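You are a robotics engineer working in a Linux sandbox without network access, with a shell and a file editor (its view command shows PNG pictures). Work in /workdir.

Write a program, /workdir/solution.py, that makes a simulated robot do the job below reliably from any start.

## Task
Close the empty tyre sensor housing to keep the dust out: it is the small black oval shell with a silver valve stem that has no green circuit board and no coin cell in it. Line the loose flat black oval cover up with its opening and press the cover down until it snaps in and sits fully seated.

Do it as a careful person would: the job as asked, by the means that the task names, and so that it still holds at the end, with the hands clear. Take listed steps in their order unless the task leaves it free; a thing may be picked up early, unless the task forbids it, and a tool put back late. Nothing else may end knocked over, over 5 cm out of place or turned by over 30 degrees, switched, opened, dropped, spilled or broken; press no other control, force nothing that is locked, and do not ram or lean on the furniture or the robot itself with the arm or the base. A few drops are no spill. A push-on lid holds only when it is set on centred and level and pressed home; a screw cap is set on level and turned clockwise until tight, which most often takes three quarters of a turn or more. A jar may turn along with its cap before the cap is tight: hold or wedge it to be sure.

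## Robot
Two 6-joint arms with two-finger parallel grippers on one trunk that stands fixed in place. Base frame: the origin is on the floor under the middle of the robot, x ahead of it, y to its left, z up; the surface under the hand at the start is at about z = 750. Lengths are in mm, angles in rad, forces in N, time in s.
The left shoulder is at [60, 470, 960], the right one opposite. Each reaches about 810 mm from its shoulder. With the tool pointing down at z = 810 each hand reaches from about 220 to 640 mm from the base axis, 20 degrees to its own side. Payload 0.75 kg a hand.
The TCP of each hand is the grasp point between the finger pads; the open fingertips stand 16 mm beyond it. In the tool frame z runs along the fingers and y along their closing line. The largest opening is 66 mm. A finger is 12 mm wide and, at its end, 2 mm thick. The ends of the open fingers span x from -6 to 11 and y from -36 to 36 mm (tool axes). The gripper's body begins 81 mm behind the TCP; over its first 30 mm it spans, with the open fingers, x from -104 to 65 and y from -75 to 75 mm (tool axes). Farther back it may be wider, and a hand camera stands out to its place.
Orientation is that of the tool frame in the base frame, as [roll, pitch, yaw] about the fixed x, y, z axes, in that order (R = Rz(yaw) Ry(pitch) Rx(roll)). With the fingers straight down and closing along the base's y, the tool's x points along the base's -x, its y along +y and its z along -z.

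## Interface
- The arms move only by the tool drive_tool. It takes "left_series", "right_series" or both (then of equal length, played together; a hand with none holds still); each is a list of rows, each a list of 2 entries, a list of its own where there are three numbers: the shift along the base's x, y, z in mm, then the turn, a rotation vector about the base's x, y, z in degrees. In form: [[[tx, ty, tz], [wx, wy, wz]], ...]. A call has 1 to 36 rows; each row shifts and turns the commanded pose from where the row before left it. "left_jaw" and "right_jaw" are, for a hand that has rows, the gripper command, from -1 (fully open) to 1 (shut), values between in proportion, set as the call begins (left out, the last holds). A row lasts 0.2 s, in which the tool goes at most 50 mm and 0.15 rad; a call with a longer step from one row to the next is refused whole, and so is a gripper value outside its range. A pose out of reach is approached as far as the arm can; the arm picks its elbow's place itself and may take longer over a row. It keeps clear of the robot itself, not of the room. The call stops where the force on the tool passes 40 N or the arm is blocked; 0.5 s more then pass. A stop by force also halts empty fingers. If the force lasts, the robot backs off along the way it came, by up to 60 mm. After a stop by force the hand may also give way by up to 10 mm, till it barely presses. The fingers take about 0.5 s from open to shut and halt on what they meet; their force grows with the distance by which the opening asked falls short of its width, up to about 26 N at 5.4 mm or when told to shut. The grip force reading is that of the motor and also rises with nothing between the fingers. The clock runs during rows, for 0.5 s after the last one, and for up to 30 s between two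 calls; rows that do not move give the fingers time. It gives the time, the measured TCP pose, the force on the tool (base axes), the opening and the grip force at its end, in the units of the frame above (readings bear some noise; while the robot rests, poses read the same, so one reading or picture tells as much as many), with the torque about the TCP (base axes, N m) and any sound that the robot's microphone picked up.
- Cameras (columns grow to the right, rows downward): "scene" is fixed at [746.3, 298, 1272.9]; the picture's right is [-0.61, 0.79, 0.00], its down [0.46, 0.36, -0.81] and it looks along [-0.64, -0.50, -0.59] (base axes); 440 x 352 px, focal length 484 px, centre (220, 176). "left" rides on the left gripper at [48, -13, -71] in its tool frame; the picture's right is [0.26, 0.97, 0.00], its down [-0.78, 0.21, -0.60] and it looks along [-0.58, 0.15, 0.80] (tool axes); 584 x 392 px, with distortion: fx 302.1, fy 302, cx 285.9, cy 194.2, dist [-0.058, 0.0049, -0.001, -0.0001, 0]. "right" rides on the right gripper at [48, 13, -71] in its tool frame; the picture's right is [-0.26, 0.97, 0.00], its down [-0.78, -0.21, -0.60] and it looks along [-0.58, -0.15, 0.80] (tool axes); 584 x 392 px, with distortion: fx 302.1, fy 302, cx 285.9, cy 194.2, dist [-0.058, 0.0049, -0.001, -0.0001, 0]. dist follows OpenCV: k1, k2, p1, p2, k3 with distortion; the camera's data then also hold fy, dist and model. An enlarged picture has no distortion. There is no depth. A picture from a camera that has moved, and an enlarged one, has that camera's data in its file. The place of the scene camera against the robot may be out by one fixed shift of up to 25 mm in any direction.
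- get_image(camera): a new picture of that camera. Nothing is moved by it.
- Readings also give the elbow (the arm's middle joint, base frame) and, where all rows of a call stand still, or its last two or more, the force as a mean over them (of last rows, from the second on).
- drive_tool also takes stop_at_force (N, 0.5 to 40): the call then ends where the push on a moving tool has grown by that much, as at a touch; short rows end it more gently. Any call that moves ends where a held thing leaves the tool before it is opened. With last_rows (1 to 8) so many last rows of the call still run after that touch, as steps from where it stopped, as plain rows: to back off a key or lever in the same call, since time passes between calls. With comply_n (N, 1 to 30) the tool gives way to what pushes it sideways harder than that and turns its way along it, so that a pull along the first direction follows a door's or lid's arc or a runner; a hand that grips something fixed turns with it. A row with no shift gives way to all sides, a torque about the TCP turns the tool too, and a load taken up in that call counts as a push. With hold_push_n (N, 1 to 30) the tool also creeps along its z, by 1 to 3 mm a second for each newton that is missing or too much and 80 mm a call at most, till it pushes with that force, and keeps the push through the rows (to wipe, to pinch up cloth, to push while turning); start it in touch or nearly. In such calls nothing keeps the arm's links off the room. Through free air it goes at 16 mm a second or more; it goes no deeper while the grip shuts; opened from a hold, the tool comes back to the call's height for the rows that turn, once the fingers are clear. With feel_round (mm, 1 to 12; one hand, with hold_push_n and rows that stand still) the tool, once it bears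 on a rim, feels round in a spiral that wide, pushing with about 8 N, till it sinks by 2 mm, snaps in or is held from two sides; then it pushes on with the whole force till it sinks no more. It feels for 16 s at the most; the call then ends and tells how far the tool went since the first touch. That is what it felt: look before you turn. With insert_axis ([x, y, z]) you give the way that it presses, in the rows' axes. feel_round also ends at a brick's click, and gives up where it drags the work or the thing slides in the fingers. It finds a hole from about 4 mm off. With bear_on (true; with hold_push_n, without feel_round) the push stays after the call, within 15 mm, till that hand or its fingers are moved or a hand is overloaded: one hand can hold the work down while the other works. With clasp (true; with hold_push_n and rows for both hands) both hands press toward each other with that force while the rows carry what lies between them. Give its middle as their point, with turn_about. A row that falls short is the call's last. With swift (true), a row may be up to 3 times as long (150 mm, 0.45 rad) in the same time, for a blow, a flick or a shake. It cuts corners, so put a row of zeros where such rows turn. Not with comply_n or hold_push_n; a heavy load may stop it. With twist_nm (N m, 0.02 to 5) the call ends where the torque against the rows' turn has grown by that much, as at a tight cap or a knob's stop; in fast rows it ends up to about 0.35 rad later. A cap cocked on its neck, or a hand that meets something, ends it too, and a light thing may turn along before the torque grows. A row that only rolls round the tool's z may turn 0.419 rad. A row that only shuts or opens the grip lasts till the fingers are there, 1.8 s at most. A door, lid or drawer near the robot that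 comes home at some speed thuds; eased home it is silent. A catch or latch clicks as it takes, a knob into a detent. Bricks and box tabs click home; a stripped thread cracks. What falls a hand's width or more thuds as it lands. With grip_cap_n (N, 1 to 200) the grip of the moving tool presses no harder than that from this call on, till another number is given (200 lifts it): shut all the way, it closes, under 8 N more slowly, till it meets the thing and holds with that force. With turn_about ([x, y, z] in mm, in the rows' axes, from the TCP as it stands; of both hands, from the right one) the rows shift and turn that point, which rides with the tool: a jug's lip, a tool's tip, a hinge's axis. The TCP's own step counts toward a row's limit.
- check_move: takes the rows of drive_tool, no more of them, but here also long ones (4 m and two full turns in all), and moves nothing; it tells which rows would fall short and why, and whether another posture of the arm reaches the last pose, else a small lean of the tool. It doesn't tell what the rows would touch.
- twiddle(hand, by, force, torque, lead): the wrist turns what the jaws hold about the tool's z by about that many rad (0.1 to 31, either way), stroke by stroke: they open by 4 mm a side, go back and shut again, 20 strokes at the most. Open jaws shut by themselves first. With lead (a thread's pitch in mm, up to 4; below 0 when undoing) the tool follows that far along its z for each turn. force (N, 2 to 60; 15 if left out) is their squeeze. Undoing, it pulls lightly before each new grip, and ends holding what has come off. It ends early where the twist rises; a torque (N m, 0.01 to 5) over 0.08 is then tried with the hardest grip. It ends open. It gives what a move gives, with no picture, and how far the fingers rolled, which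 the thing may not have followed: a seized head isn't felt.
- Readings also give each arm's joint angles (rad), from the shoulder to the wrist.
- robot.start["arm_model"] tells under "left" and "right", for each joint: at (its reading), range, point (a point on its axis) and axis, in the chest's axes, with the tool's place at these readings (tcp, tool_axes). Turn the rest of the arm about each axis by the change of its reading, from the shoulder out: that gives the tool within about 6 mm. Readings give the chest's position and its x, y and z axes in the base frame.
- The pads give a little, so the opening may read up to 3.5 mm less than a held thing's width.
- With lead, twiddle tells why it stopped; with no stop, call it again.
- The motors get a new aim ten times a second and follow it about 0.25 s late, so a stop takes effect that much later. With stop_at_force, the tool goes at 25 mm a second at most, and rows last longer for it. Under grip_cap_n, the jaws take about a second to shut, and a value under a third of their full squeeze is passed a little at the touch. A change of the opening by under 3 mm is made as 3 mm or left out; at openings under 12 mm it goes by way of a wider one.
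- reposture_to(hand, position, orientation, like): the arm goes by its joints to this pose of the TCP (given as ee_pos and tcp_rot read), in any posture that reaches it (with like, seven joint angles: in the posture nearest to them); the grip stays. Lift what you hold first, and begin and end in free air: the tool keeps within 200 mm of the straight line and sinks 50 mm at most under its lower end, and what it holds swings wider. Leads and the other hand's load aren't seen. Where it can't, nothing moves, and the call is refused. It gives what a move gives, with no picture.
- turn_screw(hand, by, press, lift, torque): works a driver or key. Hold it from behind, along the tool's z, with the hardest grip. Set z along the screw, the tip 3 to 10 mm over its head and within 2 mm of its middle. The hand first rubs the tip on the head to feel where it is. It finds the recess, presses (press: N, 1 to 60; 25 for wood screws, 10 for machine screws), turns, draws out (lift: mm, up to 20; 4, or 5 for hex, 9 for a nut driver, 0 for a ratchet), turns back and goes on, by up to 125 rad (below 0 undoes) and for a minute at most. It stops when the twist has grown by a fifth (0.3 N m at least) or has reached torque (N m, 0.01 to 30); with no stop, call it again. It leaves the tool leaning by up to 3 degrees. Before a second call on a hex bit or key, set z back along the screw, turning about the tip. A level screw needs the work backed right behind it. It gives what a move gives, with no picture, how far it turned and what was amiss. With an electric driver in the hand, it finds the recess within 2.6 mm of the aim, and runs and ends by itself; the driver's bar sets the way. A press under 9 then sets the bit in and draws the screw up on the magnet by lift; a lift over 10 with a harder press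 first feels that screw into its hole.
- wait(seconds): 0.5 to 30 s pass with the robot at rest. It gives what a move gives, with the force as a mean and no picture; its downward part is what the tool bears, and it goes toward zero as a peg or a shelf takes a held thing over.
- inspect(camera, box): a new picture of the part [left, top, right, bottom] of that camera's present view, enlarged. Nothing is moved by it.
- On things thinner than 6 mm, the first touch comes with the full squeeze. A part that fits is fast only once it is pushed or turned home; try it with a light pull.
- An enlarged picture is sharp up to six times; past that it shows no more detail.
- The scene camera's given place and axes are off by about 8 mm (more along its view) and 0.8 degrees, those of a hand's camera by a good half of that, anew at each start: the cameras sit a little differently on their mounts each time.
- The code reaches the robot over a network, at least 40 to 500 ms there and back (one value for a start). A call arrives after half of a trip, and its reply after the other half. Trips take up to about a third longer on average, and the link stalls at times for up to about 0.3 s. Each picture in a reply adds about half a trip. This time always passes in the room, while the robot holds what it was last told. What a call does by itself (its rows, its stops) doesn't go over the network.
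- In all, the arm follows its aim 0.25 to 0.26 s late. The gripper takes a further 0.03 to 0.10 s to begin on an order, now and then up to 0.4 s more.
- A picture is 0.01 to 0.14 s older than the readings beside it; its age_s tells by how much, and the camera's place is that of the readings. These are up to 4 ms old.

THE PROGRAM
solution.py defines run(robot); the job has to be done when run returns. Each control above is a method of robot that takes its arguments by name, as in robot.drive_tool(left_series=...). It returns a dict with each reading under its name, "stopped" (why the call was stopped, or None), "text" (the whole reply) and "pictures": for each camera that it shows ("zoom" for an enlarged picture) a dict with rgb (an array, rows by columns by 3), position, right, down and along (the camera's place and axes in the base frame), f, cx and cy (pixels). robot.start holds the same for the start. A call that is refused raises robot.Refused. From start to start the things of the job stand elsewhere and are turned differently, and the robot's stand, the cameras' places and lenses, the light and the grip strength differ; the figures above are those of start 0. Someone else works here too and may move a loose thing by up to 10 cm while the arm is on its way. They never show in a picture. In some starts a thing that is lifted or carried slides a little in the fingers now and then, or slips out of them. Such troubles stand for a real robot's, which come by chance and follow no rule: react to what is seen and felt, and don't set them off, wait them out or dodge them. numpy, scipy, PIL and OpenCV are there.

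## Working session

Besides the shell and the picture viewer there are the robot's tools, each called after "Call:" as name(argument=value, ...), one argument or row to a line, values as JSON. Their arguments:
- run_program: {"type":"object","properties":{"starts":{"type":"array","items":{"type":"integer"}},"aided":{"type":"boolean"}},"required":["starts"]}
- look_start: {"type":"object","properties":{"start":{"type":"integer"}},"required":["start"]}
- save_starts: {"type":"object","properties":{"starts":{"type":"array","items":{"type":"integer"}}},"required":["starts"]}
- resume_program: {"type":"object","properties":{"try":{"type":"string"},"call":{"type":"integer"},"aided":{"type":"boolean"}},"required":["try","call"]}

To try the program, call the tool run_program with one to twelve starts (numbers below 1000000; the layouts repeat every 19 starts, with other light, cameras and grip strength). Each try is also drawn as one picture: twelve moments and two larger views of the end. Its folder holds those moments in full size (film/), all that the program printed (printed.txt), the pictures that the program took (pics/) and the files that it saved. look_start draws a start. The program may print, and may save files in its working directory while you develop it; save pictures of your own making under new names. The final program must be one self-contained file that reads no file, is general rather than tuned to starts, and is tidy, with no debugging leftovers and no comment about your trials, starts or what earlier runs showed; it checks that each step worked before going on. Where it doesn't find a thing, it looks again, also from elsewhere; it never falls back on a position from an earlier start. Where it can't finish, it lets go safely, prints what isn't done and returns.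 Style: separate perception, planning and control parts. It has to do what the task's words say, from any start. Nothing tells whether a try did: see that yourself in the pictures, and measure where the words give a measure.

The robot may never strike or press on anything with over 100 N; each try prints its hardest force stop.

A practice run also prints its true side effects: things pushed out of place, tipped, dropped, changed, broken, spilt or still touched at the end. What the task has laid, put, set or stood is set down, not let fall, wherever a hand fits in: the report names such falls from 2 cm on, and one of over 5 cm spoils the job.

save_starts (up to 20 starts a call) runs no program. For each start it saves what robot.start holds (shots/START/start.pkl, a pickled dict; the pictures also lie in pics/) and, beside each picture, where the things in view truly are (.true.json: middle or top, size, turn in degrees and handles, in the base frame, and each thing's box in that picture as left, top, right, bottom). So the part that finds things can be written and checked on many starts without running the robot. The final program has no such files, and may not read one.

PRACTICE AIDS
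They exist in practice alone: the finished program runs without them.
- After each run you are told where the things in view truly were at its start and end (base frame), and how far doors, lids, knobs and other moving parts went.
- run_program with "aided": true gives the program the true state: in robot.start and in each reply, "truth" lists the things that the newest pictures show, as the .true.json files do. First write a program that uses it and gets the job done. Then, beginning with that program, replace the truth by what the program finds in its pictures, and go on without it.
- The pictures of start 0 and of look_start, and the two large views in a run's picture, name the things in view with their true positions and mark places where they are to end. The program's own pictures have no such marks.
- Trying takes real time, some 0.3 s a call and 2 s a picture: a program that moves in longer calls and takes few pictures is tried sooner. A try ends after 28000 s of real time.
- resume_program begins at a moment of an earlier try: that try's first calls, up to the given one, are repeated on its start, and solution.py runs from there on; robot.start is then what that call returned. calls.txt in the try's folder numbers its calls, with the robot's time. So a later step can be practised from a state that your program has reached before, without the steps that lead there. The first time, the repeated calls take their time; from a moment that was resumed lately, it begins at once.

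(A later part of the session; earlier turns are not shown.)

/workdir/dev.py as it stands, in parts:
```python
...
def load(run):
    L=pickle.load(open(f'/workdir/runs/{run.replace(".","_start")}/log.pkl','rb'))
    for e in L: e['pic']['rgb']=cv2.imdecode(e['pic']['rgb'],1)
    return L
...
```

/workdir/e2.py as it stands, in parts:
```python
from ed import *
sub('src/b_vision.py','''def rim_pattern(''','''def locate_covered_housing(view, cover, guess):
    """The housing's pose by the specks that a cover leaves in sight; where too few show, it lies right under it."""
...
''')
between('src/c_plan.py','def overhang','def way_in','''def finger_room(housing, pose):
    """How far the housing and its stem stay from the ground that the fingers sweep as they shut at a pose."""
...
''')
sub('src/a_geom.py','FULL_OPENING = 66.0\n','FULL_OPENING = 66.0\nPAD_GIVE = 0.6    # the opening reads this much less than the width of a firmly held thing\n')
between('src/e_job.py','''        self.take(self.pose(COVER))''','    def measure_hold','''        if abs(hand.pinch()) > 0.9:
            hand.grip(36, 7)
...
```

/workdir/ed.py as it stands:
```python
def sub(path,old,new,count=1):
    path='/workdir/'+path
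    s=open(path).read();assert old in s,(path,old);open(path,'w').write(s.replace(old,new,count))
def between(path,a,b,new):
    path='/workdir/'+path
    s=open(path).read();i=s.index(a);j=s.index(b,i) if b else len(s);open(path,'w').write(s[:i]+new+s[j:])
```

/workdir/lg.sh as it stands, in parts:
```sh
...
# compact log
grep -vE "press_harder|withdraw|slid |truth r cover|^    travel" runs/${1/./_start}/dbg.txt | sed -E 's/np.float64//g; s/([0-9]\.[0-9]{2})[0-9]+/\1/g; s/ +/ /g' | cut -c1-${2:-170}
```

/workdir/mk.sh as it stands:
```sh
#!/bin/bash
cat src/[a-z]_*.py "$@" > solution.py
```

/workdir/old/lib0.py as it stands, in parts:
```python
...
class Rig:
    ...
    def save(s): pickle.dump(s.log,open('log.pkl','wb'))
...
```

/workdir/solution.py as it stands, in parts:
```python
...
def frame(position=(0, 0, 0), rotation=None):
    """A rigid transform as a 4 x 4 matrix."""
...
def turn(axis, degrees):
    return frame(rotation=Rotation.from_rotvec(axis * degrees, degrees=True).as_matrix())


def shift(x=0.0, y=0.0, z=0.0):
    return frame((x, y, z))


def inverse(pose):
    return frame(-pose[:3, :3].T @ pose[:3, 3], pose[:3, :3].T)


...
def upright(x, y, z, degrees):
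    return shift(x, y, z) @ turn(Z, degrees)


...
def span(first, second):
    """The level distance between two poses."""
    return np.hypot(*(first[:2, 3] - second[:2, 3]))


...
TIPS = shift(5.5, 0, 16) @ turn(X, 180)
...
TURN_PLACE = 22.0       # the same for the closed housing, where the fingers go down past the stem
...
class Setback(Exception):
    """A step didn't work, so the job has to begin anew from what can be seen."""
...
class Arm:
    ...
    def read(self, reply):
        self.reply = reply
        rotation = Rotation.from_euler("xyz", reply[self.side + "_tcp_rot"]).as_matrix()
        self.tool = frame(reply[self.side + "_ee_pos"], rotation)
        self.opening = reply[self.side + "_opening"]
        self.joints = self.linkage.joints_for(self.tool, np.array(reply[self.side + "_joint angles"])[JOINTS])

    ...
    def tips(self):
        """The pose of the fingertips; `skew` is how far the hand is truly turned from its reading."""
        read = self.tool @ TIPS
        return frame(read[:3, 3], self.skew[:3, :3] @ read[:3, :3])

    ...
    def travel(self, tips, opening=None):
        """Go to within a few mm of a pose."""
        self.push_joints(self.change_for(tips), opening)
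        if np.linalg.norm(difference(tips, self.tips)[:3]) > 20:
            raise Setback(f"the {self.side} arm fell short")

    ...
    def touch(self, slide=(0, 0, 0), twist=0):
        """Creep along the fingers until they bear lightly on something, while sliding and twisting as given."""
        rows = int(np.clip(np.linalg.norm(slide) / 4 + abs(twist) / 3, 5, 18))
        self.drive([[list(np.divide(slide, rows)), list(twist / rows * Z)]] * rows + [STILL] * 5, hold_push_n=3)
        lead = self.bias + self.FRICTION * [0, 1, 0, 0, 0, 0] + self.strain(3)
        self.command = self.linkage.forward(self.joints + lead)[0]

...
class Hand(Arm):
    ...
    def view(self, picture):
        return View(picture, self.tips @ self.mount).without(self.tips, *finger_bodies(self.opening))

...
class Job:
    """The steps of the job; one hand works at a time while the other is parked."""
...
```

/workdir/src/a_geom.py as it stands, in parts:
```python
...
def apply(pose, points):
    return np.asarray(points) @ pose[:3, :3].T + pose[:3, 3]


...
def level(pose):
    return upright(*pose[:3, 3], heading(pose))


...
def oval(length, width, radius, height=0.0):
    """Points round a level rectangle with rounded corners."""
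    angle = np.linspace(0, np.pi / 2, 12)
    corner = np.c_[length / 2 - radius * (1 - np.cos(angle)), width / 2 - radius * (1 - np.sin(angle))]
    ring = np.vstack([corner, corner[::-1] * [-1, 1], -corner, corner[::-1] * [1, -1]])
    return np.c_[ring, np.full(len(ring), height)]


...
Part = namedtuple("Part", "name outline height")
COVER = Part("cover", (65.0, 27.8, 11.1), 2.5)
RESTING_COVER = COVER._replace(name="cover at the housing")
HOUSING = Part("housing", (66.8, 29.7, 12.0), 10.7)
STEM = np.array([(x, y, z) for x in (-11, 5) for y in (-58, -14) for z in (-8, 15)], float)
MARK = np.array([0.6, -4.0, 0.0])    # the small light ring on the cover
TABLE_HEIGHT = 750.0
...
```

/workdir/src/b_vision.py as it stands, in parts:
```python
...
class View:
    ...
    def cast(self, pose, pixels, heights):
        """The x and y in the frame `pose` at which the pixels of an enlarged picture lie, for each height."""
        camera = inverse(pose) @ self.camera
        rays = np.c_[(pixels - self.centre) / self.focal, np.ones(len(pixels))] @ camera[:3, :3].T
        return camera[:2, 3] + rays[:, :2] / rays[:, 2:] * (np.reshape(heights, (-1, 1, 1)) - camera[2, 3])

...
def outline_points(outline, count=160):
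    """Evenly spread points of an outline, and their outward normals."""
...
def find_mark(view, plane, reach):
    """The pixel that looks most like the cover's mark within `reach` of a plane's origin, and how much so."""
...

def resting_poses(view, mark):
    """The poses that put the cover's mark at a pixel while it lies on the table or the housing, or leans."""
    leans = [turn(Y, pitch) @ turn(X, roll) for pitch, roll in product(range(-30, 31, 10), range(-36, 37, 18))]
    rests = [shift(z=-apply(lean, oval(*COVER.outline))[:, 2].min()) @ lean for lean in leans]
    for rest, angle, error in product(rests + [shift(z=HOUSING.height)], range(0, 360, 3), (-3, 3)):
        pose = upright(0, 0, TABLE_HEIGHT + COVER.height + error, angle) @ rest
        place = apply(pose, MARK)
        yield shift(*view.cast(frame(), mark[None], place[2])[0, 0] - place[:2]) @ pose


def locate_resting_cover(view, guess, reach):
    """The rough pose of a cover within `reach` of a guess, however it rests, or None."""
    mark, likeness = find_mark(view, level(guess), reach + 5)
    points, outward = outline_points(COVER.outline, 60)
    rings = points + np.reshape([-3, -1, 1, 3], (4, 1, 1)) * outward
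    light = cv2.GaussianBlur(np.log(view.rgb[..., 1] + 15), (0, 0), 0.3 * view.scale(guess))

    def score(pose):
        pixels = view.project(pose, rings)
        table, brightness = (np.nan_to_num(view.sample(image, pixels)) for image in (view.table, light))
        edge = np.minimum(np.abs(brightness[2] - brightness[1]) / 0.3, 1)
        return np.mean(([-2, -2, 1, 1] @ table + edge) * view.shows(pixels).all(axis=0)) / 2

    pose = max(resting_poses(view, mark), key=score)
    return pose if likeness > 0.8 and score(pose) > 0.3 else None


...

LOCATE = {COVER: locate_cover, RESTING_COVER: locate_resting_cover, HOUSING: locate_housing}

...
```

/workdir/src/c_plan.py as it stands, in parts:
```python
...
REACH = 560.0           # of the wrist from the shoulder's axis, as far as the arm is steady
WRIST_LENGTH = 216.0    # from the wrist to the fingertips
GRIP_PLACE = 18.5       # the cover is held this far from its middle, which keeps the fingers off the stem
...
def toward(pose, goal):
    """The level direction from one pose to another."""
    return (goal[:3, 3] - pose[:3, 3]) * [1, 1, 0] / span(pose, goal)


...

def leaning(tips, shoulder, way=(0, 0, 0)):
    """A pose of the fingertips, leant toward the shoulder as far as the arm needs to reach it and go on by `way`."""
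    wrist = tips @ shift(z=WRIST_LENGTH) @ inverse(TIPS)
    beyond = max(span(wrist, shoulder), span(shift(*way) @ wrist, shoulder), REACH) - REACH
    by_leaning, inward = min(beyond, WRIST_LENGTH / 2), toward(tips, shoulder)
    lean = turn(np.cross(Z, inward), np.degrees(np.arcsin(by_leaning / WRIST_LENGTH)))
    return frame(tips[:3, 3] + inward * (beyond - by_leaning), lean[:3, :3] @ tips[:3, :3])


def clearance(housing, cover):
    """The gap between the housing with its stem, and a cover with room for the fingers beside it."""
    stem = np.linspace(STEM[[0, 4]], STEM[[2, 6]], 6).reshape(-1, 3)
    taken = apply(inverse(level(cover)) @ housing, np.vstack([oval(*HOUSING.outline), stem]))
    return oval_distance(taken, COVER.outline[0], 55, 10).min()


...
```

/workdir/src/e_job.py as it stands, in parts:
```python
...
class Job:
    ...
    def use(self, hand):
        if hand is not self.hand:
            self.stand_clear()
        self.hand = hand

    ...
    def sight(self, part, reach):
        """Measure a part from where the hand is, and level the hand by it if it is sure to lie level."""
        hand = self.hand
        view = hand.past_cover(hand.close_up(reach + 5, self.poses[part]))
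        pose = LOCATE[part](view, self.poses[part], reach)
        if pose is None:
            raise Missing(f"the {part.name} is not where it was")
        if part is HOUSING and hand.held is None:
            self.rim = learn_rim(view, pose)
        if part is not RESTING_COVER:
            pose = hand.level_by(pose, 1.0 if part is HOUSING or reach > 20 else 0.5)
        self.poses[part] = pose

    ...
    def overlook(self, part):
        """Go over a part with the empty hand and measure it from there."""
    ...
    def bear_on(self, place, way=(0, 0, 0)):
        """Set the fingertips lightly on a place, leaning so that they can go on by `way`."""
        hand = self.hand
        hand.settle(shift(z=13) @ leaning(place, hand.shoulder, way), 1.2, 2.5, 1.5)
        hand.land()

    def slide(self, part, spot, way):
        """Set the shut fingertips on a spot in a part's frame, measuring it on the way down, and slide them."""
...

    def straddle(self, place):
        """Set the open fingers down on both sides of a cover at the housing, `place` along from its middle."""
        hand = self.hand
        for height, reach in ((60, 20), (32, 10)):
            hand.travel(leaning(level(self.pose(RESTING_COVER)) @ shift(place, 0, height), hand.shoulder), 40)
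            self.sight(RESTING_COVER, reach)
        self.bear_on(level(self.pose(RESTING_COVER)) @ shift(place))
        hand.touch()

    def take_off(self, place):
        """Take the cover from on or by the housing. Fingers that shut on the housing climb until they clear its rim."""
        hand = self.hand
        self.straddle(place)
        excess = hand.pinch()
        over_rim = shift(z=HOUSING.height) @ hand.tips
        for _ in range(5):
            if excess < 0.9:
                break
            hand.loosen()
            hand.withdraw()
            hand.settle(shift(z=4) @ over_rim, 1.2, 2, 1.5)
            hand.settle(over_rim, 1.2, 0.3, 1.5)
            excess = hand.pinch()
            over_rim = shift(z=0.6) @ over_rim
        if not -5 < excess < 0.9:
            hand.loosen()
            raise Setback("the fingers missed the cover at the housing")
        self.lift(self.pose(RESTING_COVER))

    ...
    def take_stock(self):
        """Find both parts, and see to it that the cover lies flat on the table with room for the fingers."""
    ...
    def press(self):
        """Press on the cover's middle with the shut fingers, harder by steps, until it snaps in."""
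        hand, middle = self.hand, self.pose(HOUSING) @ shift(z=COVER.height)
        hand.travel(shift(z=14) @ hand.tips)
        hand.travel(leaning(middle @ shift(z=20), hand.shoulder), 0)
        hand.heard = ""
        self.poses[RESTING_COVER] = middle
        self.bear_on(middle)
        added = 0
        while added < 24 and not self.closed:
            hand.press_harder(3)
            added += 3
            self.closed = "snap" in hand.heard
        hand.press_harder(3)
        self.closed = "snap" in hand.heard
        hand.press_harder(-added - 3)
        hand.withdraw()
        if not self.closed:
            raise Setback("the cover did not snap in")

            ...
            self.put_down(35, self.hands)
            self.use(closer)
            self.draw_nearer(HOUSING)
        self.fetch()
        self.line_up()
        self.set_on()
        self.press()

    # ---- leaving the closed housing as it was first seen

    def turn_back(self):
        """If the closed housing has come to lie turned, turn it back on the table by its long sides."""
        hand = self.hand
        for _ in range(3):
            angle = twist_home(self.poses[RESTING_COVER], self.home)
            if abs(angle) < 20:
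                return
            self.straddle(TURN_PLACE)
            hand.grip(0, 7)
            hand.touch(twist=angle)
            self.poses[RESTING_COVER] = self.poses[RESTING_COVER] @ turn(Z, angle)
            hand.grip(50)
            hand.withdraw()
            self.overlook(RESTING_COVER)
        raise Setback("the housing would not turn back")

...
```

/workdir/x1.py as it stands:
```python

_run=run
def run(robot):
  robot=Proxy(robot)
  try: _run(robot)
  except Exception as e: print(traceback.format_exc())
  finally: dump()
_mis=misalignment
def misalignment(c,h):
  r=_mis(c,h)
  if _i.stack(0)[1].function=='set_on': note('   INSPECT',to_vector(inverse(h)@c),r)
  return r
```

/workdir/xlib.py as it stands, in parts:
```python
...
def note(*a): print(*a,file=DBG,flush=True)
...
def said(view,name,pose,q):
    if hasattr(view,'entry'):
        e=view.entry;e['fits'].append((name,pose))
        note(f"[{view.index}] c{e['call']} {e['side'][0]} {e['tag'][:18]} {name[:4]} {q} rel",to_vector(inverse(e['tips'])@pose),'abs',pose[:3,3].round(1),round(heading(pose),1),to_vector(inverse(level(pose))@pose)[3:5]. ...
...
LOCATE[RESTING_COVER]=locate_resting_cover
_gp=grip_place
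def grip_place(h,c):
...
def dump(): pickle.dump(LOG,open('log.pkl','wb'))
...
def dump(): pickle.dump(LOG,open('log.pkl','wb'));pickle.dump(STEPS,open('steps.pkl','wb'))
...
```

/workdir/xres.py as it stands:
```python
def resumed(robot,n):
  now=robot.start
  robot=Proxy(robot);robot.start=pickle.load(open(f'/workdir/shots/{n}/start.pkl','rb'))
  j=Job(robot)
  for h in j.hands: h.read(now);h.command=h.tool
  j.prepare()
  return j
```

View /workdir/runs/055_start235/film.png

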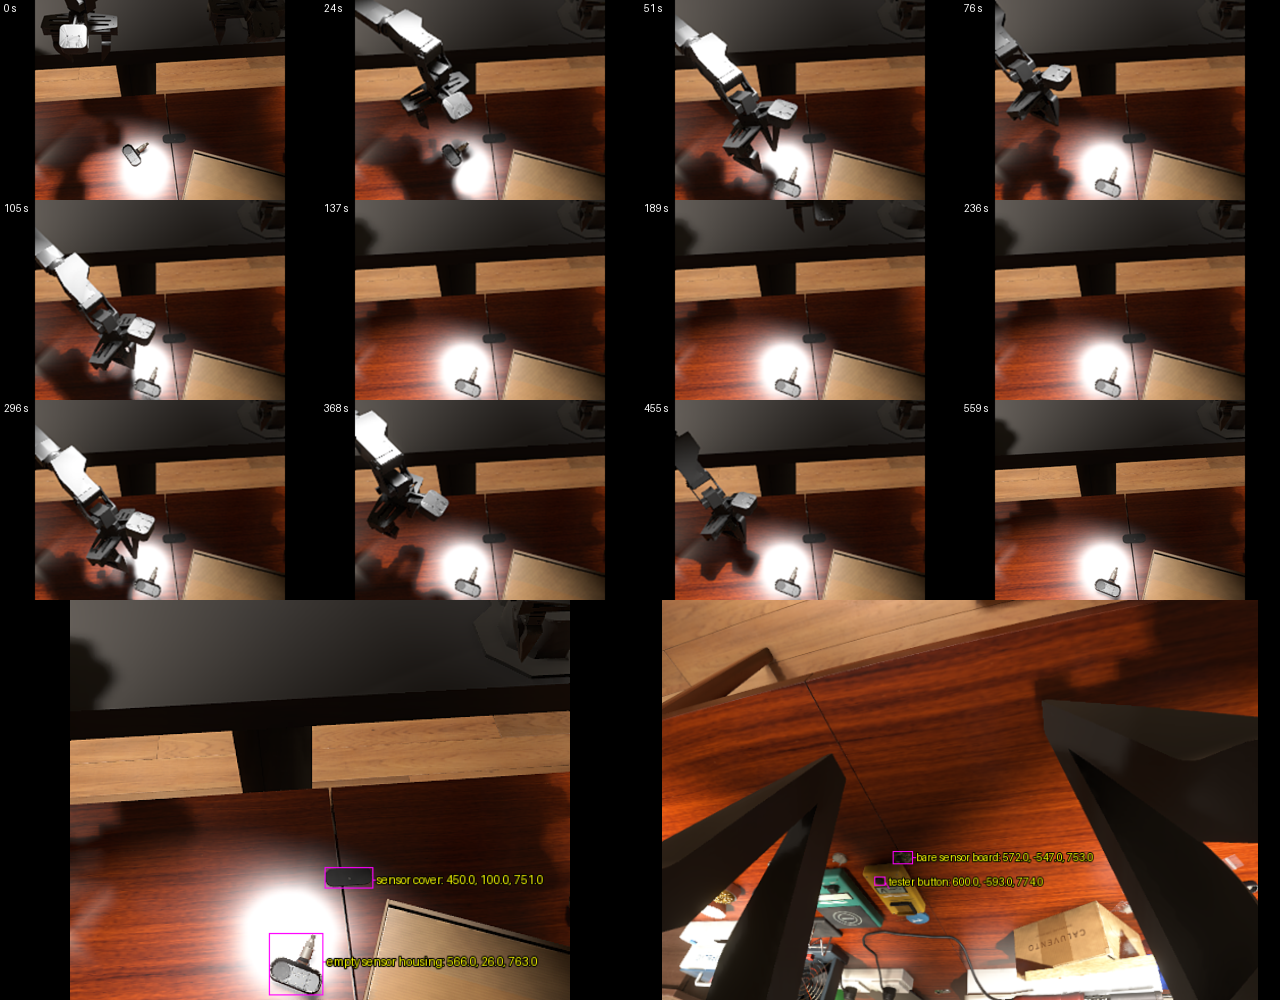

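```bash
cd /workdir; head -75 runs/055_start235/calls.txt | tr '\n' ';'; ls runs/055_start235/pics/*.png | head -50 | xargs -n1 basename | tr '\n' ' '
```

```text
1 1.4 s reposture_to;2 3.6 s drive_tool;3 3.8 s get_image;4 5.8 s reposture_to;5 8.6 s drive_tool;6 8.9 s get_image;7 12.2 s drive_tool;8 12.5 s get_image;9 13.0 s inspect;10 13.7 s inspect;11 14.3 s inspect;12 14.9 s inspect;13 15.5 s inspect;14 18.4 s drive_tool;15 21.0 s drive_tool;16 21.3 s get_image;17 21.8 s inspect;18 24.4 s drive_tool;19 24.6 s inspect;20 26.7 s drive_tool;21 26.9 s inspect;22 28.6 s drive_tool;23 28.9 s inspect;24 30.3 s drive_tool;25 31.3 s reposture_to;26 32.9 s drive_tool;27 35.7 s drive_tool;28 36.0 s get_image;29 36.4 s inspect;30 36.9 s inspect;31 37.4 s inspect;32 40.3 s drive_tool;33 42.8 s drive_tool;34 43.1 s get_image;35 43.6 s inspect;36 44.2 s inspect;37 47.0 s drive_tool;38 50.6 s drive_tool;39 50.9 s inspect;40 52.6 s drive_tool;41 52.9 s inspect;42 54.6 s drive_tool;43 54.9 s inspect;44 56.4 s drive_tool;45 57.6 s drive_tool;46 59.0 s drive_tool;47 60.1 s drive_tool;48 61.3 s drive_tool;49 64.1 s drive_tool;50 69.5 s drive_tool;51 70.9 s drive_tool;52 71.9 s reposture_to;53 73.3 s drive_tool;54 74.5 s drive_tool;55 76.0 s drive_tool;56 78.0 s drive_tool;57 78.3 s inspect;58 79.8 s drive_tool;59 80.8 s reposture_to;60 83.5 s drive_tool;61 83.8 s get_image;62 84.2 s inspect;63 84.7 s inspect;64 85.2 s inspect;65 88.1 s drive_tool;66 90.7 s drive_tool;67 91.0 s get_image;68 91.4 s inspect;69 92.1 s inspect;70 95.1 s drive_tool;71 98.7 s drive_tool;72 98.9 s inspect;73 100.7 s drive_tool;74 101.0 s inspect;75 102.7 s drive_tool;000_left.png 000_right.png 000_scene.png 003_left.png 007_right.png 010_left.png 011_zoom.png 012_zoom.png 013_zoom.png 014_zoom.png 015_zoom.png 019_right.png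 020_zoom.png 023_zoom.png 025_zoom.png 027_zoom.png 034_right.png 035_zoom.png 036_zoom.png 037_zoom.png 041_left.png 042_zoom.png 043_zoom.png 047_zoom.png 049_zoom.png 051_zoom.png 069_zoom.png 074_right.png 075_zoom.png 076_zoom.png 077_zoom.png 081_left.png 082_zoom.png 083_zoom.png 087_zoom.png 089_zoom.png 091_zoom.png 110_zoom.png 114_right.png 115_zoom.png 116_zoom.png 120_left.png 121_zoom.png 122_zoom.png 126_zoom.png 128_zoom.png 130_zoom.png 147_zoom.png 152_right.png 153_zoom.png 
```

```bash
cd /workdir; python3 - <<'E'
from PIL import Image
ims=[]
for k in ('023','025','027','047','049','051','069','089','091'):
    im=Image.open(f'runs/055_start235/pics/{k}_zoom.png').convert('RGB'); im.thumbnail((440,300)); ims.append(im)
W=Image.new('RGB',(1320,900))
for i,im in enumerate(ims): W.paste(im,(i%3*440,i//3*300))
W.save('v/a.png')
E
python3 - <<'E'
import pickle
s=pickle.load(open('/workdir/runs/055_start235/steps.pkl','rb'))
print(type(s),len(s)); 
x=s[48] if isinstance(s,list) else list(s.items())[:3]
print(str(x)[:1500])
E
```

```text
Traceback (most recent call last):
  File "<stdin>", line 2, in <module>
FileNotFoundError: [Errno 2] No such file or directory: '/workdir/runs/055_start235/steps.pkl'
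```

View /workdir/v/a.png

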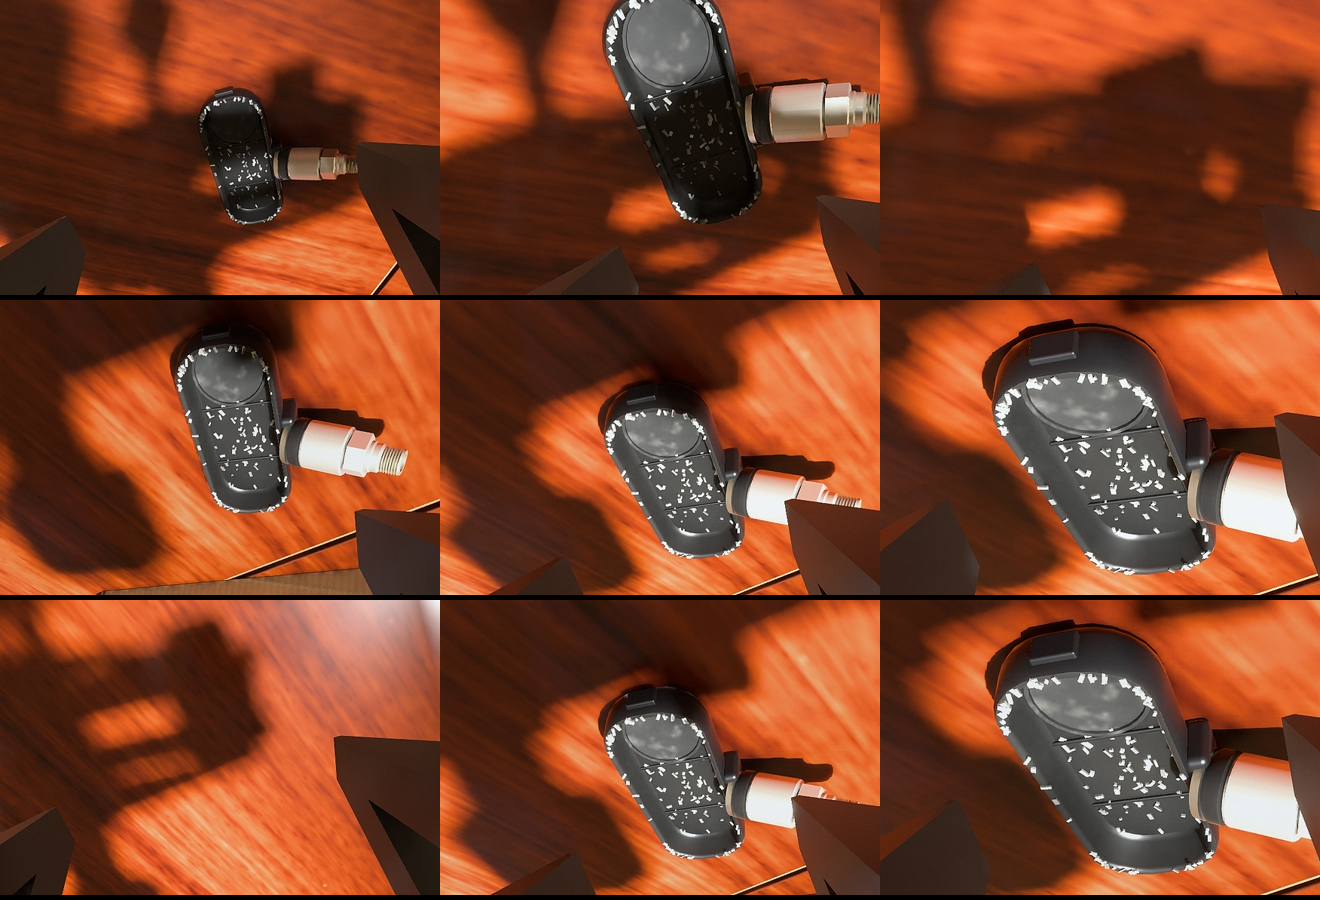

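```bash
cd /workdir; cat xres.py; python3 - <<'E'
import json,glob,pickle,numpy as np
f=sorted(glob.glob('shots/7/pics/*.true.json'))
print(f)
for g in f[:3]:
    t=json.load(open(g))
    for x in (t if isinstance(t,list) else t['things']):
        if x['name'] in('spares box','spares box lid','empty sensor housing','thread spool'): print(x)
s=pickle.load(open('shots/7/start.pkl','rb'))
m=s['arm_model']['right']
for k,v in m.items(): print(k,np.round(v,3).tolist())
E
```

```text
def resumed(robot,n):
  now=robot.start
  robot=Proxy(robot);robot.start=pickle.load(open(f'/workdir/shots/{n}/start.pkl','rb'))
  j=Job(robot)
  for h in j.hands: h.read(now);h.command=h.tool
  j.prepare()
  return j
['shots/7/pics/000_left.true.json', 'shots/7/pics/000_right.true.json', 'shots/7/pics/000_scene.true.json']
{'name': 'empty sensor housing', 'centre': [482.0, -4.0, 763.0], 'size': [68.0, 69.0, 26.0], 'yaw': 31.0, 'tilt': 0, 'foot_top_z': [750.0, 776.0], 'box': [7, 91, 72, 134]}
{'name': 'spares box lid', 'centre': [670.0, 176.0, 898.0], 'handles': [[638.0, 97.0, 900.0]], 'moves': 'turns', 'axis': [-0.93, 0.36, 0.0], 'pivot': [707.0, 275.0, 899.0], 'now': -0.0, 'shut_open': [0.0, 150.0], 'box': [72, 287, 274, 400]}
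{'name': 'spares box', 'centre': [672.0, 184.0, 825.0], 'size': [170.0, 200.0, 150.0], 'yaw': -21.0, 'tilt': 0, 'foot_top_z': [750.0, 900.0], 'box': [70, 193, 281, 401]}
{'name': 'empty sensor housing', 'centre': [482.0, -4.0, 763.0], 'size': [68.0, 69.0, 26.0], 'yaw': 31.0, 'tilt': 0, 'foot_top_z': [750.0, 776.0], 'box': [409, 59, 508, 109]}
{'name': 'spares box lid', 'centre': [670.0, 176.0, 898.0], 'handles': [[638.0, 97.0, 900.0]], 'moves': 'turns', 'axis': [-0.93, 0.36, 0.0], 'pivot': [707.0, 275.0, 899.0], 'now': -0.0, 'shut_open': [0.0, 150.0]}
{'name': 'spares box', 'centre': [672.0, 184.0, 825.0], 'size': [170.0, 200.0, 150.0], 'yaw': -21.0, 'tilt': 0, 'foot_top_z': [750.0, 900.0], 'box': [546, 250, 594, 301]}
{'name': 'empty sensor housing', 'centre': [482.0, -4.0, 763.0], 'size': [68.0, 69.0, 26.0], 'yaw': 31.0, 'tilt': 0, 'foot_top_z': [750.0, 776.0], 'box': [208, 235, 239, 269]}
{'name': 'spares box lid', 'centre': [670.0, 176.0, 898.0], 'handles': [[638.0, 97.0, 900.0]], 'moves': 'turns', 'axis': [-0.93, 0.36, 0.0], 'pivot': [707.0, 275.0, 899.0], 'now': -0.0, 'shut_open': [0.0, 150.0], 'box': [307, 207, 437, 295]}
{'name': 'spares box', 'centre': [672.0, 184.0, 825.0], 'size': [170.0, 200.0, 150.0], 'yaw': -21.0, 'tilt': 0, 'foot_top_z': [750.0, 900.0], 'box': [295, 203, 440, 329]}
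at [0.784, 0.429, 0.0, 1.273, 0.003, 1.454, 0.781]
range [[-3.054, 3.054], [-1.815, 1.222], [0.0, 0.0], [0.035, 3.107], [-3.054, 3.054], [-1.833, 2.199], [-3.054, 3.054]]
point [[60.0, -470.0, -48.1], [60.0, -470.0, 0.0], [60.0, -470.0, 0.0], [186.6, -343.7, 248.1], [327.0, -203.6, 222.1], [397.2, -133.6, 209.1], [395.9, -134.4, 104.4]]
axis [[0.0, 0.0, 1.0], [-0.706, 0.708, 0.0], [0.0, 0.0, 0.0], [-0.706, 0.708, 0.0], [0.702, 0.7, -0.13], [-0.706, 0.708, 0.003], [-0.012, -0.007, -1.0]]Traceback (most recent call last):
  File "<stdin>", line 10, in <module>
    return _wrapfunc(a, 'round', decimals=decimals, out=out)
    return _wrapit(obj, method, *args, **kwds)
    result = getattr(arr, method)(*args, **kwds)
numpy._core._exceptions._UFuncOutputCastingError: Cannot cast ufunc 'multiply' output from dtype('float64') to dtype('bool') with casting rule 'same_kind'
```

```bash
cd /workdir; python3 - <<'E'
from ed import *
between('src/c_plan.py','def leaning(','def clearance(','''def leaning(tips, shoulder, way=(0, 0, 0)):
    """A pose of the fingertips, leant toward the shoulder as far as the arm needs to reach it and go on by `way`.

    The last stretch is won partly by straightening the arm, and past that the pose is drawn in.
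    """
    wrist = tips @ shift(z=WRIST_LENGTH) @ inverse(TIPS)
    beyond = max(span(wrist, shoulder), span(shift(*way) @ wrist, shoulder)) - REACH
    degrees, inward = np.interp(beyond, (0, 55, 108, LAST_STRETCH), (0, 14.8, 30, 40)), toward(tips, shoulder)
    lean = turn(np.cross(Z, inward), degrees)
    return frame(tips[:3, 3] + inward * max(beyond - LAST_STRETCH, 0), lean[:3, :3] @ tips[:3, :3])


''')
sub('src/c_plan.py','WRIST_LENGTH = 216.0','LAST_STRETCH = 165.0    # how much farther a leaning hand gets\nWRIST_LENGTH = 216.0')
E
cat > x11.py <<'E'

def run(robot):
  try:
    j=resumed(robot,235)
    j.home=upright(492,-20,760.7,31)
    Job.prepare=lambda s:None
    globals()['Job']=lambda r:j
    _run(j.robot)
  except Exception as e: print(traceback.format_exc())
  finally: dump()
E
sed -i '1i _run=run' x11.py; ./mk.sh xlib.py xres.py x11.py; tail -12 xlib.py; python3 -c "import ast;ast.parse(open('solution.py').read())"
```

```text
_pj=Arm.push_joints
def push_joints(self,change,*a,**k):
    q0=self.joints.copy();t0=self.tips;_pj(self,change,*a,**k)
    STEPS.append(dict(side=self.side,q0=q0,change=change.copy(),qc=self.linkage.joints_for(self.command,self.joints),q=self.joints.copy(),who=_i.stack(0)[1].function,call=self.robot.calls,move=difference(self.tips,t0),z=self.tips[2,3]))
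Arm.push_joints=push_joints
def dump(): pickle.dump(LOG,open('log.pkl','wb'));pickle.dump(STEPS,open('steps.pkl','wb'))
_lh=locate_held_cover
def locate_held_cover(view,tips,guess):
    p=_lh(view,tips,guess)
    if p is None: note(f'[{view.index}] no held cover',view.shares)
    else: said(view,'cover',tips@p,view.shares)
    return p
```

Call:
save_starts(
  starts=[235],
)

```text
shots/235: start.pkl, pics/000_scene.true.json, pics/000_right.true.json, pics/000_left.true.json
```

Call:
resume_program(
  try="055_start235",
  call=27,
  aided=true,
)

```text
start 235: the program ran to its end; ended at 306 s after 191 calls; force stops 0; side effects: none; picture: runs/057_start235/film.png
truly, at the start (base frame, mm): empty sensor housing middle [482.0, -4.0, 763.0], turned 31.0 degrees; valve nut middle [478.0, 9.0, 764.0], turned to 0.0 degrees (shut 0.0, open 720.0); sensor cover middle [450.0, 100.0, 751.0], turned -90.0 degrees; spares box lid middle [670.0, 176.0, 898.0], turned to -0.0 degrees (shut 0.0, open 150.0); nail brush middle [540.0, 430.0, 767.0], turned -115.0 degrees; old coin cell middle [650.0, -156.0, 753.0], turned -77.0 degrees; spares box middle [672.0, 185.0, 825.0], turned -21.0 degrees; sensor board middle [656.0, -180.0, 753.0], turned -77.0 degrees; zip bag flap middle [676.0, -56.0, 752.0], turned to -0.0 degrees (shut 0.0, open 120.0); lamp switch middle [333.0, 586.0, 786.0], slid to 12.0 (shut 0.0, open 12.0); zip bag middle [687.0, -70.0, 753.0], turned -90.0 degrees; new coin cell middle [699.0, -84.0, 753.0], turned 28.0 degrees; zip bag flap middle [716.0, -157.0, 752.0], turned to -0.0 degrees (shut 0.0, open 120.0)
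truly, at the end (base frame, mm): empty sensor housing middle [499.0, -7.0, 763.0], turned 31.0 degrees; lamp switch middle [333.0, 586.0, 786.0], slid to 12.0 (shut 0.0, open 12.0); nail brush middle [540.0, 430.0, 767.0], turned -115.0 degrees; bare sensor board middle [572.0, -547.0, 753.0], turned -95.0 degrees; tester button middle [600.0, -593.0, 774.0], slid to -0.0 (shut 0.0, open 2.0)
truly, parts that move: valve nut turns from 0 (shut) to 720 (open) degrees: 0 at the start, 0 to 0 on the way, 0 at the end; spares box lid turns from 0 (shut) to 150 (open) degrees: -0 at the start, -0 to -0 on the way, -0 at the end; zip bag flap turns from 0 (shut) to 120 (open) degrees: -0 at the start, -0 to -0 on the way, -0 at the end; lamp switch slides from 0 (shut) to 12 (open) mm: 12 at the start, 12 to 12 on the way, 12 at the end; zip bag flap turns from 0 (shut) to 120 (open) degrees: -0 at the start, -0 to -0 on the way, -0 at the end; tester button slides from 0 (shut) to 2 (open) mm: -0 at the start, -0 to -0 on the way, -0 at the end; valve nut turns from 0 (shut) to 720 (open) degrees: 0 at the start, 0 to 0 on the way, 0 at the end; zip bag flap turns from 0 (shut) to 120 (open) degrees: -0 at the start, -0 to -0 on the way, -0 at the end
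```

```bash
cd /workdir; grep -vE "press_harder|slid |truth r cover" runs/057_start235/dbg.txt | sed -E 's/np.float64//g; s/([0-9]\.[0-9]{2})[0-9]+/\1/g; s/ +/ /g' | cut -c1-150 | sed -n '5,38p'; echo ...; sed -n '/snap/,$p' runs/057_start235/dbg.txt | grep -vE "press_harder|slid |truth r cover|travel" | sed -E 's/np.float64//g; s/([0-9]\.[0-9]{2})[0-9]+/\1/g; s/ +/ /g' | cut -c1-150
```

```text
[1] c9 l scan<survey<take_s hous 10/87 rel [-190.78 8.57 -208.1 -7.3 -3.05 86.99] abs [441.1 100.6 769.8] -93.1 [-6.9 2.6]
[1] c9 l scan<survey<take_s cove 0.88 rel [-205.66 22.56 -217.56 -1.55 4.25 -91.04] abs [455.9 86.6 760.3] 88.8 [-3.5 1.6]
[2] c10 l scan<survey<take_s hous 43/66 rel [-338.57 106.32 -203.39 2.31 1.62 63.19] abs [588.7 2.6 773.8] -116.9 [2.4 0.1]
 travel l [250. 380. 950.] 180 err [ 0.2 0.4 3.3 -0.3 -1. -0. ]
 travel r [560. -34. 858.] -114 err [-0.1 -0.4 -8.4 -0.4 0.1 -0. ]
[3] c13 r overlook<draw_near hous 70/87 rel [ -5.06 -19.48 -101.79 -16. -26.3 -2.09] abs [583.6 12.2 760.3] -117.7 [-4.9 1.3]
 travel r [589. 7. 819.] -113 err [-0.5 -3.4 -4.7 -0.5 0.7 -0. ]
[4] c15 r slide<draw_nearer< hous 52/62 rel [ 27.43 -9.4 -43.82 -12.63 -35.51 0.08] abs [592.3 5.7 762.3] -117.8 [0.4 0.1]
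 travel r [592. 6. 797.] -113 err [-0.2 -1.2 -0.7 -0.1 0.2 -0.1]
[5] c17 r slide<draw_nearer< hous 56/69 rel [ 19.35 -6.96 -28.26 -13.32 -36.18 -0.21] abs [593.1 5.5 761.6] -118.1 [0.1 0.1]
 grip 0 -> 0.0 [-1.17 -0.95 -5.1 ]
 travel r [593. 5. 769.] -113 err [ 0.2 -0.3 -0.4 -0.2 0. 0.2]
 settle 21 [-0.86 -0.12 -2.18 -0.02 0.17 -0.06]
 travel r [594. 6. 766.] -113 err [ 0.9 0.4 1.6 0.3 -0.4 -0. ]
 truth housing [567.0, 27.0, 763.0] 64.0 0 [750.0, 776.0]
 touch moved [ 7.23 6.42 -11.08 0.06 -0.13 0.05] z 756.39 [-23.18, -19.78, 5.12]
 truth housing [470.0, -49.0, 763.0] 67.0 0 [750.0, 776.0]
 touch moved [-90.76 -79.43 -0.22 1.42 -1.95 0.05] z 756.17 [1.78, -0.79, 8.74]
 truth housing [467.0, -52.0, 763.0] 66.0 0 [750.0, 776.0]
 travel r [505. -71. 792.] -112 err [-1. -0.7 -3.1 -0.3 0.5 -0.1]
 withdraw 789 [-6.83 -5.04 32.73 -1.22 1.94 -0.25]
 travel r [504. -72. 860.] -113 err [ 1. 0.7 0.9 0.1 -0.1 0.1]
 travel r [ 460. -135. 861.] -118 err [ 0.3 2.2 2.4 0.7 -0.1 0. ]
[6] c30 r overlook<draw_near hous 63/87 rel [ -75.81 -23.11 -100.09 -5.83 1.44 2.93] abs [475.8 -53.8 764.2] -115.2 [-6. 2.3]
 travel r [484. -62. 820.] -115 err [-1. -0.5 1.2 -0.3 0.1 0.2]
[7] c32 r slide<draw_nearer< hous 66/71 rel [ 9.31 -0.42 -58.55 -2.82 -8.42 -0.1 ] abs [485. -64.6 761.7] -115.2 [ 0.4 -0.3]
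 travel r [485. -64. 797.] -115 err [ 0. 0.2 -0.9 0.2 0.2 0.1]
[8] c34 r slide<draw_nearer< hous 73/84 rel [ 3.98 -0.89 -33.54 -2.58 -8.48 -0.43] abs [486. -63.4 762. ] -115.6 [ 0.3 -0.1]
 grip 0 -> 0.0 [-0.36 -0.84 -1.59]
 travel r [486. -63. 769.] -115 err [-0.6 -0.4 -0.9 -0.1 0.1 -0. ]
 settle 38 [ 0.98 -0.11 -1.46 0.06 -0.1 -0.05]
 travel r [485. -63. 765.] -115 err [-0.1 -0.1 0.6 0.1 -0.1 0. ]
 truth housing [470.0, -49.0, 763.0] 66.0 0 [750.0, 776.0]
 touch moved [ 0.97 0.84 -11.29 -0.2 0.1 -0.08] z 754.79 [-9.88, -9.33, 7.12]
...
 call 148 drive_tool ['heard: snap'] None
 truth housing [455.0, -60.0, 763.0] 67.0 0 [750.0, 776.0]
 truth housing [456.0, -60.0, 763.0] 67.0 0 [750.0, 776.0]
 withdraw 789 [ 1.63 2.52 23.89 0.07 -0.09 0.12]
[37] c154 r straddle<turn_back cove mark rel [ -29.05 0.14 -63.61 0.01 0.13 -179.18] abs [473.6 -67.5 760.2] 66.0 [0. 0.]
[38] c156 r straddle<turn_back cove mark rel [-19.94 -0.4 -36.78 -1.14 0.55 179.94] abs [474.2 -68.1 760.2] 66.0 [0. 0.]
 settle 158 [-0.69 -0.43 -2.32 -0.33 0.12 -0.06]
 touch moved [ 0.19 0.81 -19.72 0.05 -0.26 0.24] z 752.21 [2.23, 1.24, 6.65]
 touch moved [-0.1 0. 0.1 0. 0. 0. ] z 752.31 [1.87, 0.0, 9.15]
 truth housing [453.0, -57.0, 763.0] 64.0 0 [750.0, 776.0]
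 grip 0 -> 30.8 [-3.53 1.8 0.02]
 truth housing [469.0, -59.0, 764.0] 31.0 2 [749.0, 778.0]
 touch moved [ 1.26 -2.5 0.13 1.47 -2.57 -33.78] z 752.47 [11.99, 7.91, 9.2]
 truth housing [469.0, -59.0, 763.0] 32.0 0 [750.0, 776.0]
 grip 50 -> 49.0 [ 2.55 -3.14 -0.01]
 withdraw 792 [ 0.79 5.37 39.66 0.52 -0.39 -0.33]
[39] c171 r overlook<turn_back cove mark rel [ -40.32 -0.1 -111.43 -0.18 0.14 -178.78] abs [469. -69.8 755.5] 33.0 [0. 0.]
[40] c173 r slide<slide_back<p cove mark rel [ 14.9 18.46 -58.2 -28.39 -6.02 174.88] abs [479.9 -79.5 755.5] 30.0 [0. 0.]
[41] c175 r slide<slide_back<p cove mark rel [ 9.27 5.68 -35.94 -29.53 -7.19 177.14] abs [483.8 -80. 755.5] 30.0 [0. 0.]
 grip 0 -> 0.0 [-0.24 -0.96 -1.5 ]
 settle 181 [-1.01 -0.26 -1.52 0.43 -0.01 0.28]
 truth housing [471.0, -57.0, 763.0] 32.0 0 [750.0, 776.0]
 touch moved [ 2.06 1.43 -2. 0.11 -0.2 -0. ] z 764.02 [-9.75, -8.89, 7.69]
 truth housing [499.0, -8.0, 763.0] 31.0 0 [750.0, 776.0]
 touch moved [27.1 49.67 -0.4 0.24 -0.32 0.02] z 763.62 [-15.9, -17.16, 7.83]
 truth housing [499.0, -7.0, 763.0] 31.0 0 [750.0, 776.0]
 withdraw 791 [ 0.61 2.52 27.4 0.08 -0.02 -0.1 ]
[42] c190 r overlook<slide_bac cove mark rel [ -30.22 -7.04 -112.02 12.12 3.24 -176.43] abs [502.3 -19.6 755.5] 33.0 [0. 0.]
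```

```bash
cd /workdir; python3 - <<'E'
from ed import *
sub('src/a_geom.py','HOUSING = Part(','SEATED_COVER = COVER._replace(name="closed housing")\nHOUSING = Part(')
between('src/b_vision.py','def resting_poses(','    points, outward = outline_points(COVER.outline, 60)','''def marked_poses(view, mark, rests):
    """The poses that put the cover's mark at a pixel, for each way in which it may rest over the table."""
    for rest, angle in product(rests, range(0, 360, 3)):
        pose = upright(0, 0, TABLE_HEIGHT + COVER.height, angle) @ rest
        place = apply(pose, MARK)
        yield shift(*view.cast(frame(), mark[None], place[2])[0, 0] - place[:2]) @ pose


def locate_by_mark(view, guess, reach, rests):
    """The rough pose of a cover within `reach` of a guess that rests in one of the given ways, or None."""
    mark, likeness = find_mark(view, level(guess), reach + 5)
''')
sub('src/b_vision.py','''    pose = max(resting_poses(view, mark), key=score)
    return pose if likeness > 0.8 and score(pose) > 0.3 else None
''','''    pose = max(marked_poses(view, mark, rests), key=score)
    return pose if likeness > 0.8 and score(pose) > 0.3 else None


def locate_resting_cover(view, guess, reach):
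    """The rough pose of a cover that lies on the table or on the housing, or leans, or None."""
    leans = [turn(Y, pitch) @ turn(X, roll) for pitch, roll in product(range(-30, 31, 10), range(-36, 37, 18))]
    rests = [shift(z=-apply(lean, oval(*COVER.outline))[:, 2].min()) @ lean for lean in leans]
    rests.append(shift(z=HOUSING.height))
    return locate_by_mark(view, guess, reach, [shift(z=error) @ rest for rest in rests for error in (-3, 3)])


def locate_seated_cover(view, guess, reach):
    return locate_by_mark(view, guess, reach, [shift(z=HOUSING.height)])
''')
sub('src/b_vision.py','LOCATE = {COVER: locate_cover, RESTING_COVER: locate_resting_cover, HOUSING: locate_housing}','''LOCATE = {HOUSING: locate_housing, COVER: locate_cover,
          RESTING_COVER: locate_resting_cover, SEATED_COVER: locate_seated_cover}''')
between('src/e_job.py','    def straddle(','    def take_off','''    def straddle(self, part, place):
        """Set the open fingers down on both sides of a cover at the housing, `place` along from its middle."""
        hand = self.hand
        for height, reach in ((60, 20), (32, 10)):
            hand.travel(leaning(level(self.pose(part)) @ shift(place, 0, height), hand.shoulder), 40)
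            self.sight(part, reach)
        self.bear_on(level(self.pose(part)) @ shift(place))
        hand.touch()

''')
sub('src/e_job.py','self.straddle(place)','self.straddle(RESTING_COVER, place)')
sub('src/e_job.py','self.straddle(TURN_PLACE)','self.straddle(SEATED_COVER, TURN_PLACE)')
sub('src/e_job.py','self.poses[RESTING_COVER] = middle','self.poses[SEATED_COVER] = middle')
s=open('src/e_job.py').read()
i=s.index('    # ---- leaving the closed')
s=s[:i]+s[i:].replace('RESTING_COVER','SEATED_COVER')
open('src/e_job.py','w').write(s)
sub('xlib.py','_gp=grip_place','''_bs=locate_seated_cover
def locate_seated_cover(view,*a,**k):
    pose=_bs(view,*a,**k)
    if pose is None: note(f'[{view.index}] no seated cover')
    else: said(view,'cover',pose,'seat')
    return pose
LOCATE[SEATED_COVER]=locate_seated_cover
_gp=grip_place''')
E
cat > x12.py <<'E'

_ch=Job.close_housing
DONE=[]
def close_housing(self):
    if not DONE:
        DONE.append(1)
        self.take_stock();self.use(self.hands[1]);hand=self.hand
        self.overlook(HOUSING)
        rng=np.random.default_rng(int(abs(self.home[0,3]*1000)))
        cy=self.poses[COVER][1,3];cx=self.poses[COVER][0,3]
        goal=np.array([cx+135+rng.uniform(0,15),cy-115+rng.uniform(-10,10),0]) if cx>425 else np.array([cx+160+rng.uniform(0,15),cy-130+rng.uniform(-10,10),0])
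        way=(goal-self.poses[HOUSING][:3,3])*[1,1,0]
        note('PUSH OUT to',goal.round(),'dist',span(frame(goal),hand.shoulder))
        self.slide(HOUSING,(0,0,-8),way)
        note('PUSHED')
        raise Setback('PUSHED')
    return _ch(self)
Job.close_housing=close_housing
E
./mk.sh xlib.py x12.py x1.py; python3 -c "import ast;ast.parse(open('solution.py').read())"; awk 'length>120' src/*.py; grep -n "RESTING_COVER" src/e_job.py
```

```text
95:        if part is not RESTING_COVER:
178:        self.straddle(RESTING_COVER, place)
193:        self.lift(self.pose(RESTING_COVER))
253:        self.poses[HOUSING], self.poses[RESTING_COVER] = housing, facing(level(cover), hand.shoulder)
258:        hand, housing, cover = self.hand, self.poses[HOUSING], self.poses[RESTING_COVER]
260:        self.sight(RESTING_COVER, 30)
263:            self.slide(RESTING_COVER, *shove(housing, cover))
```

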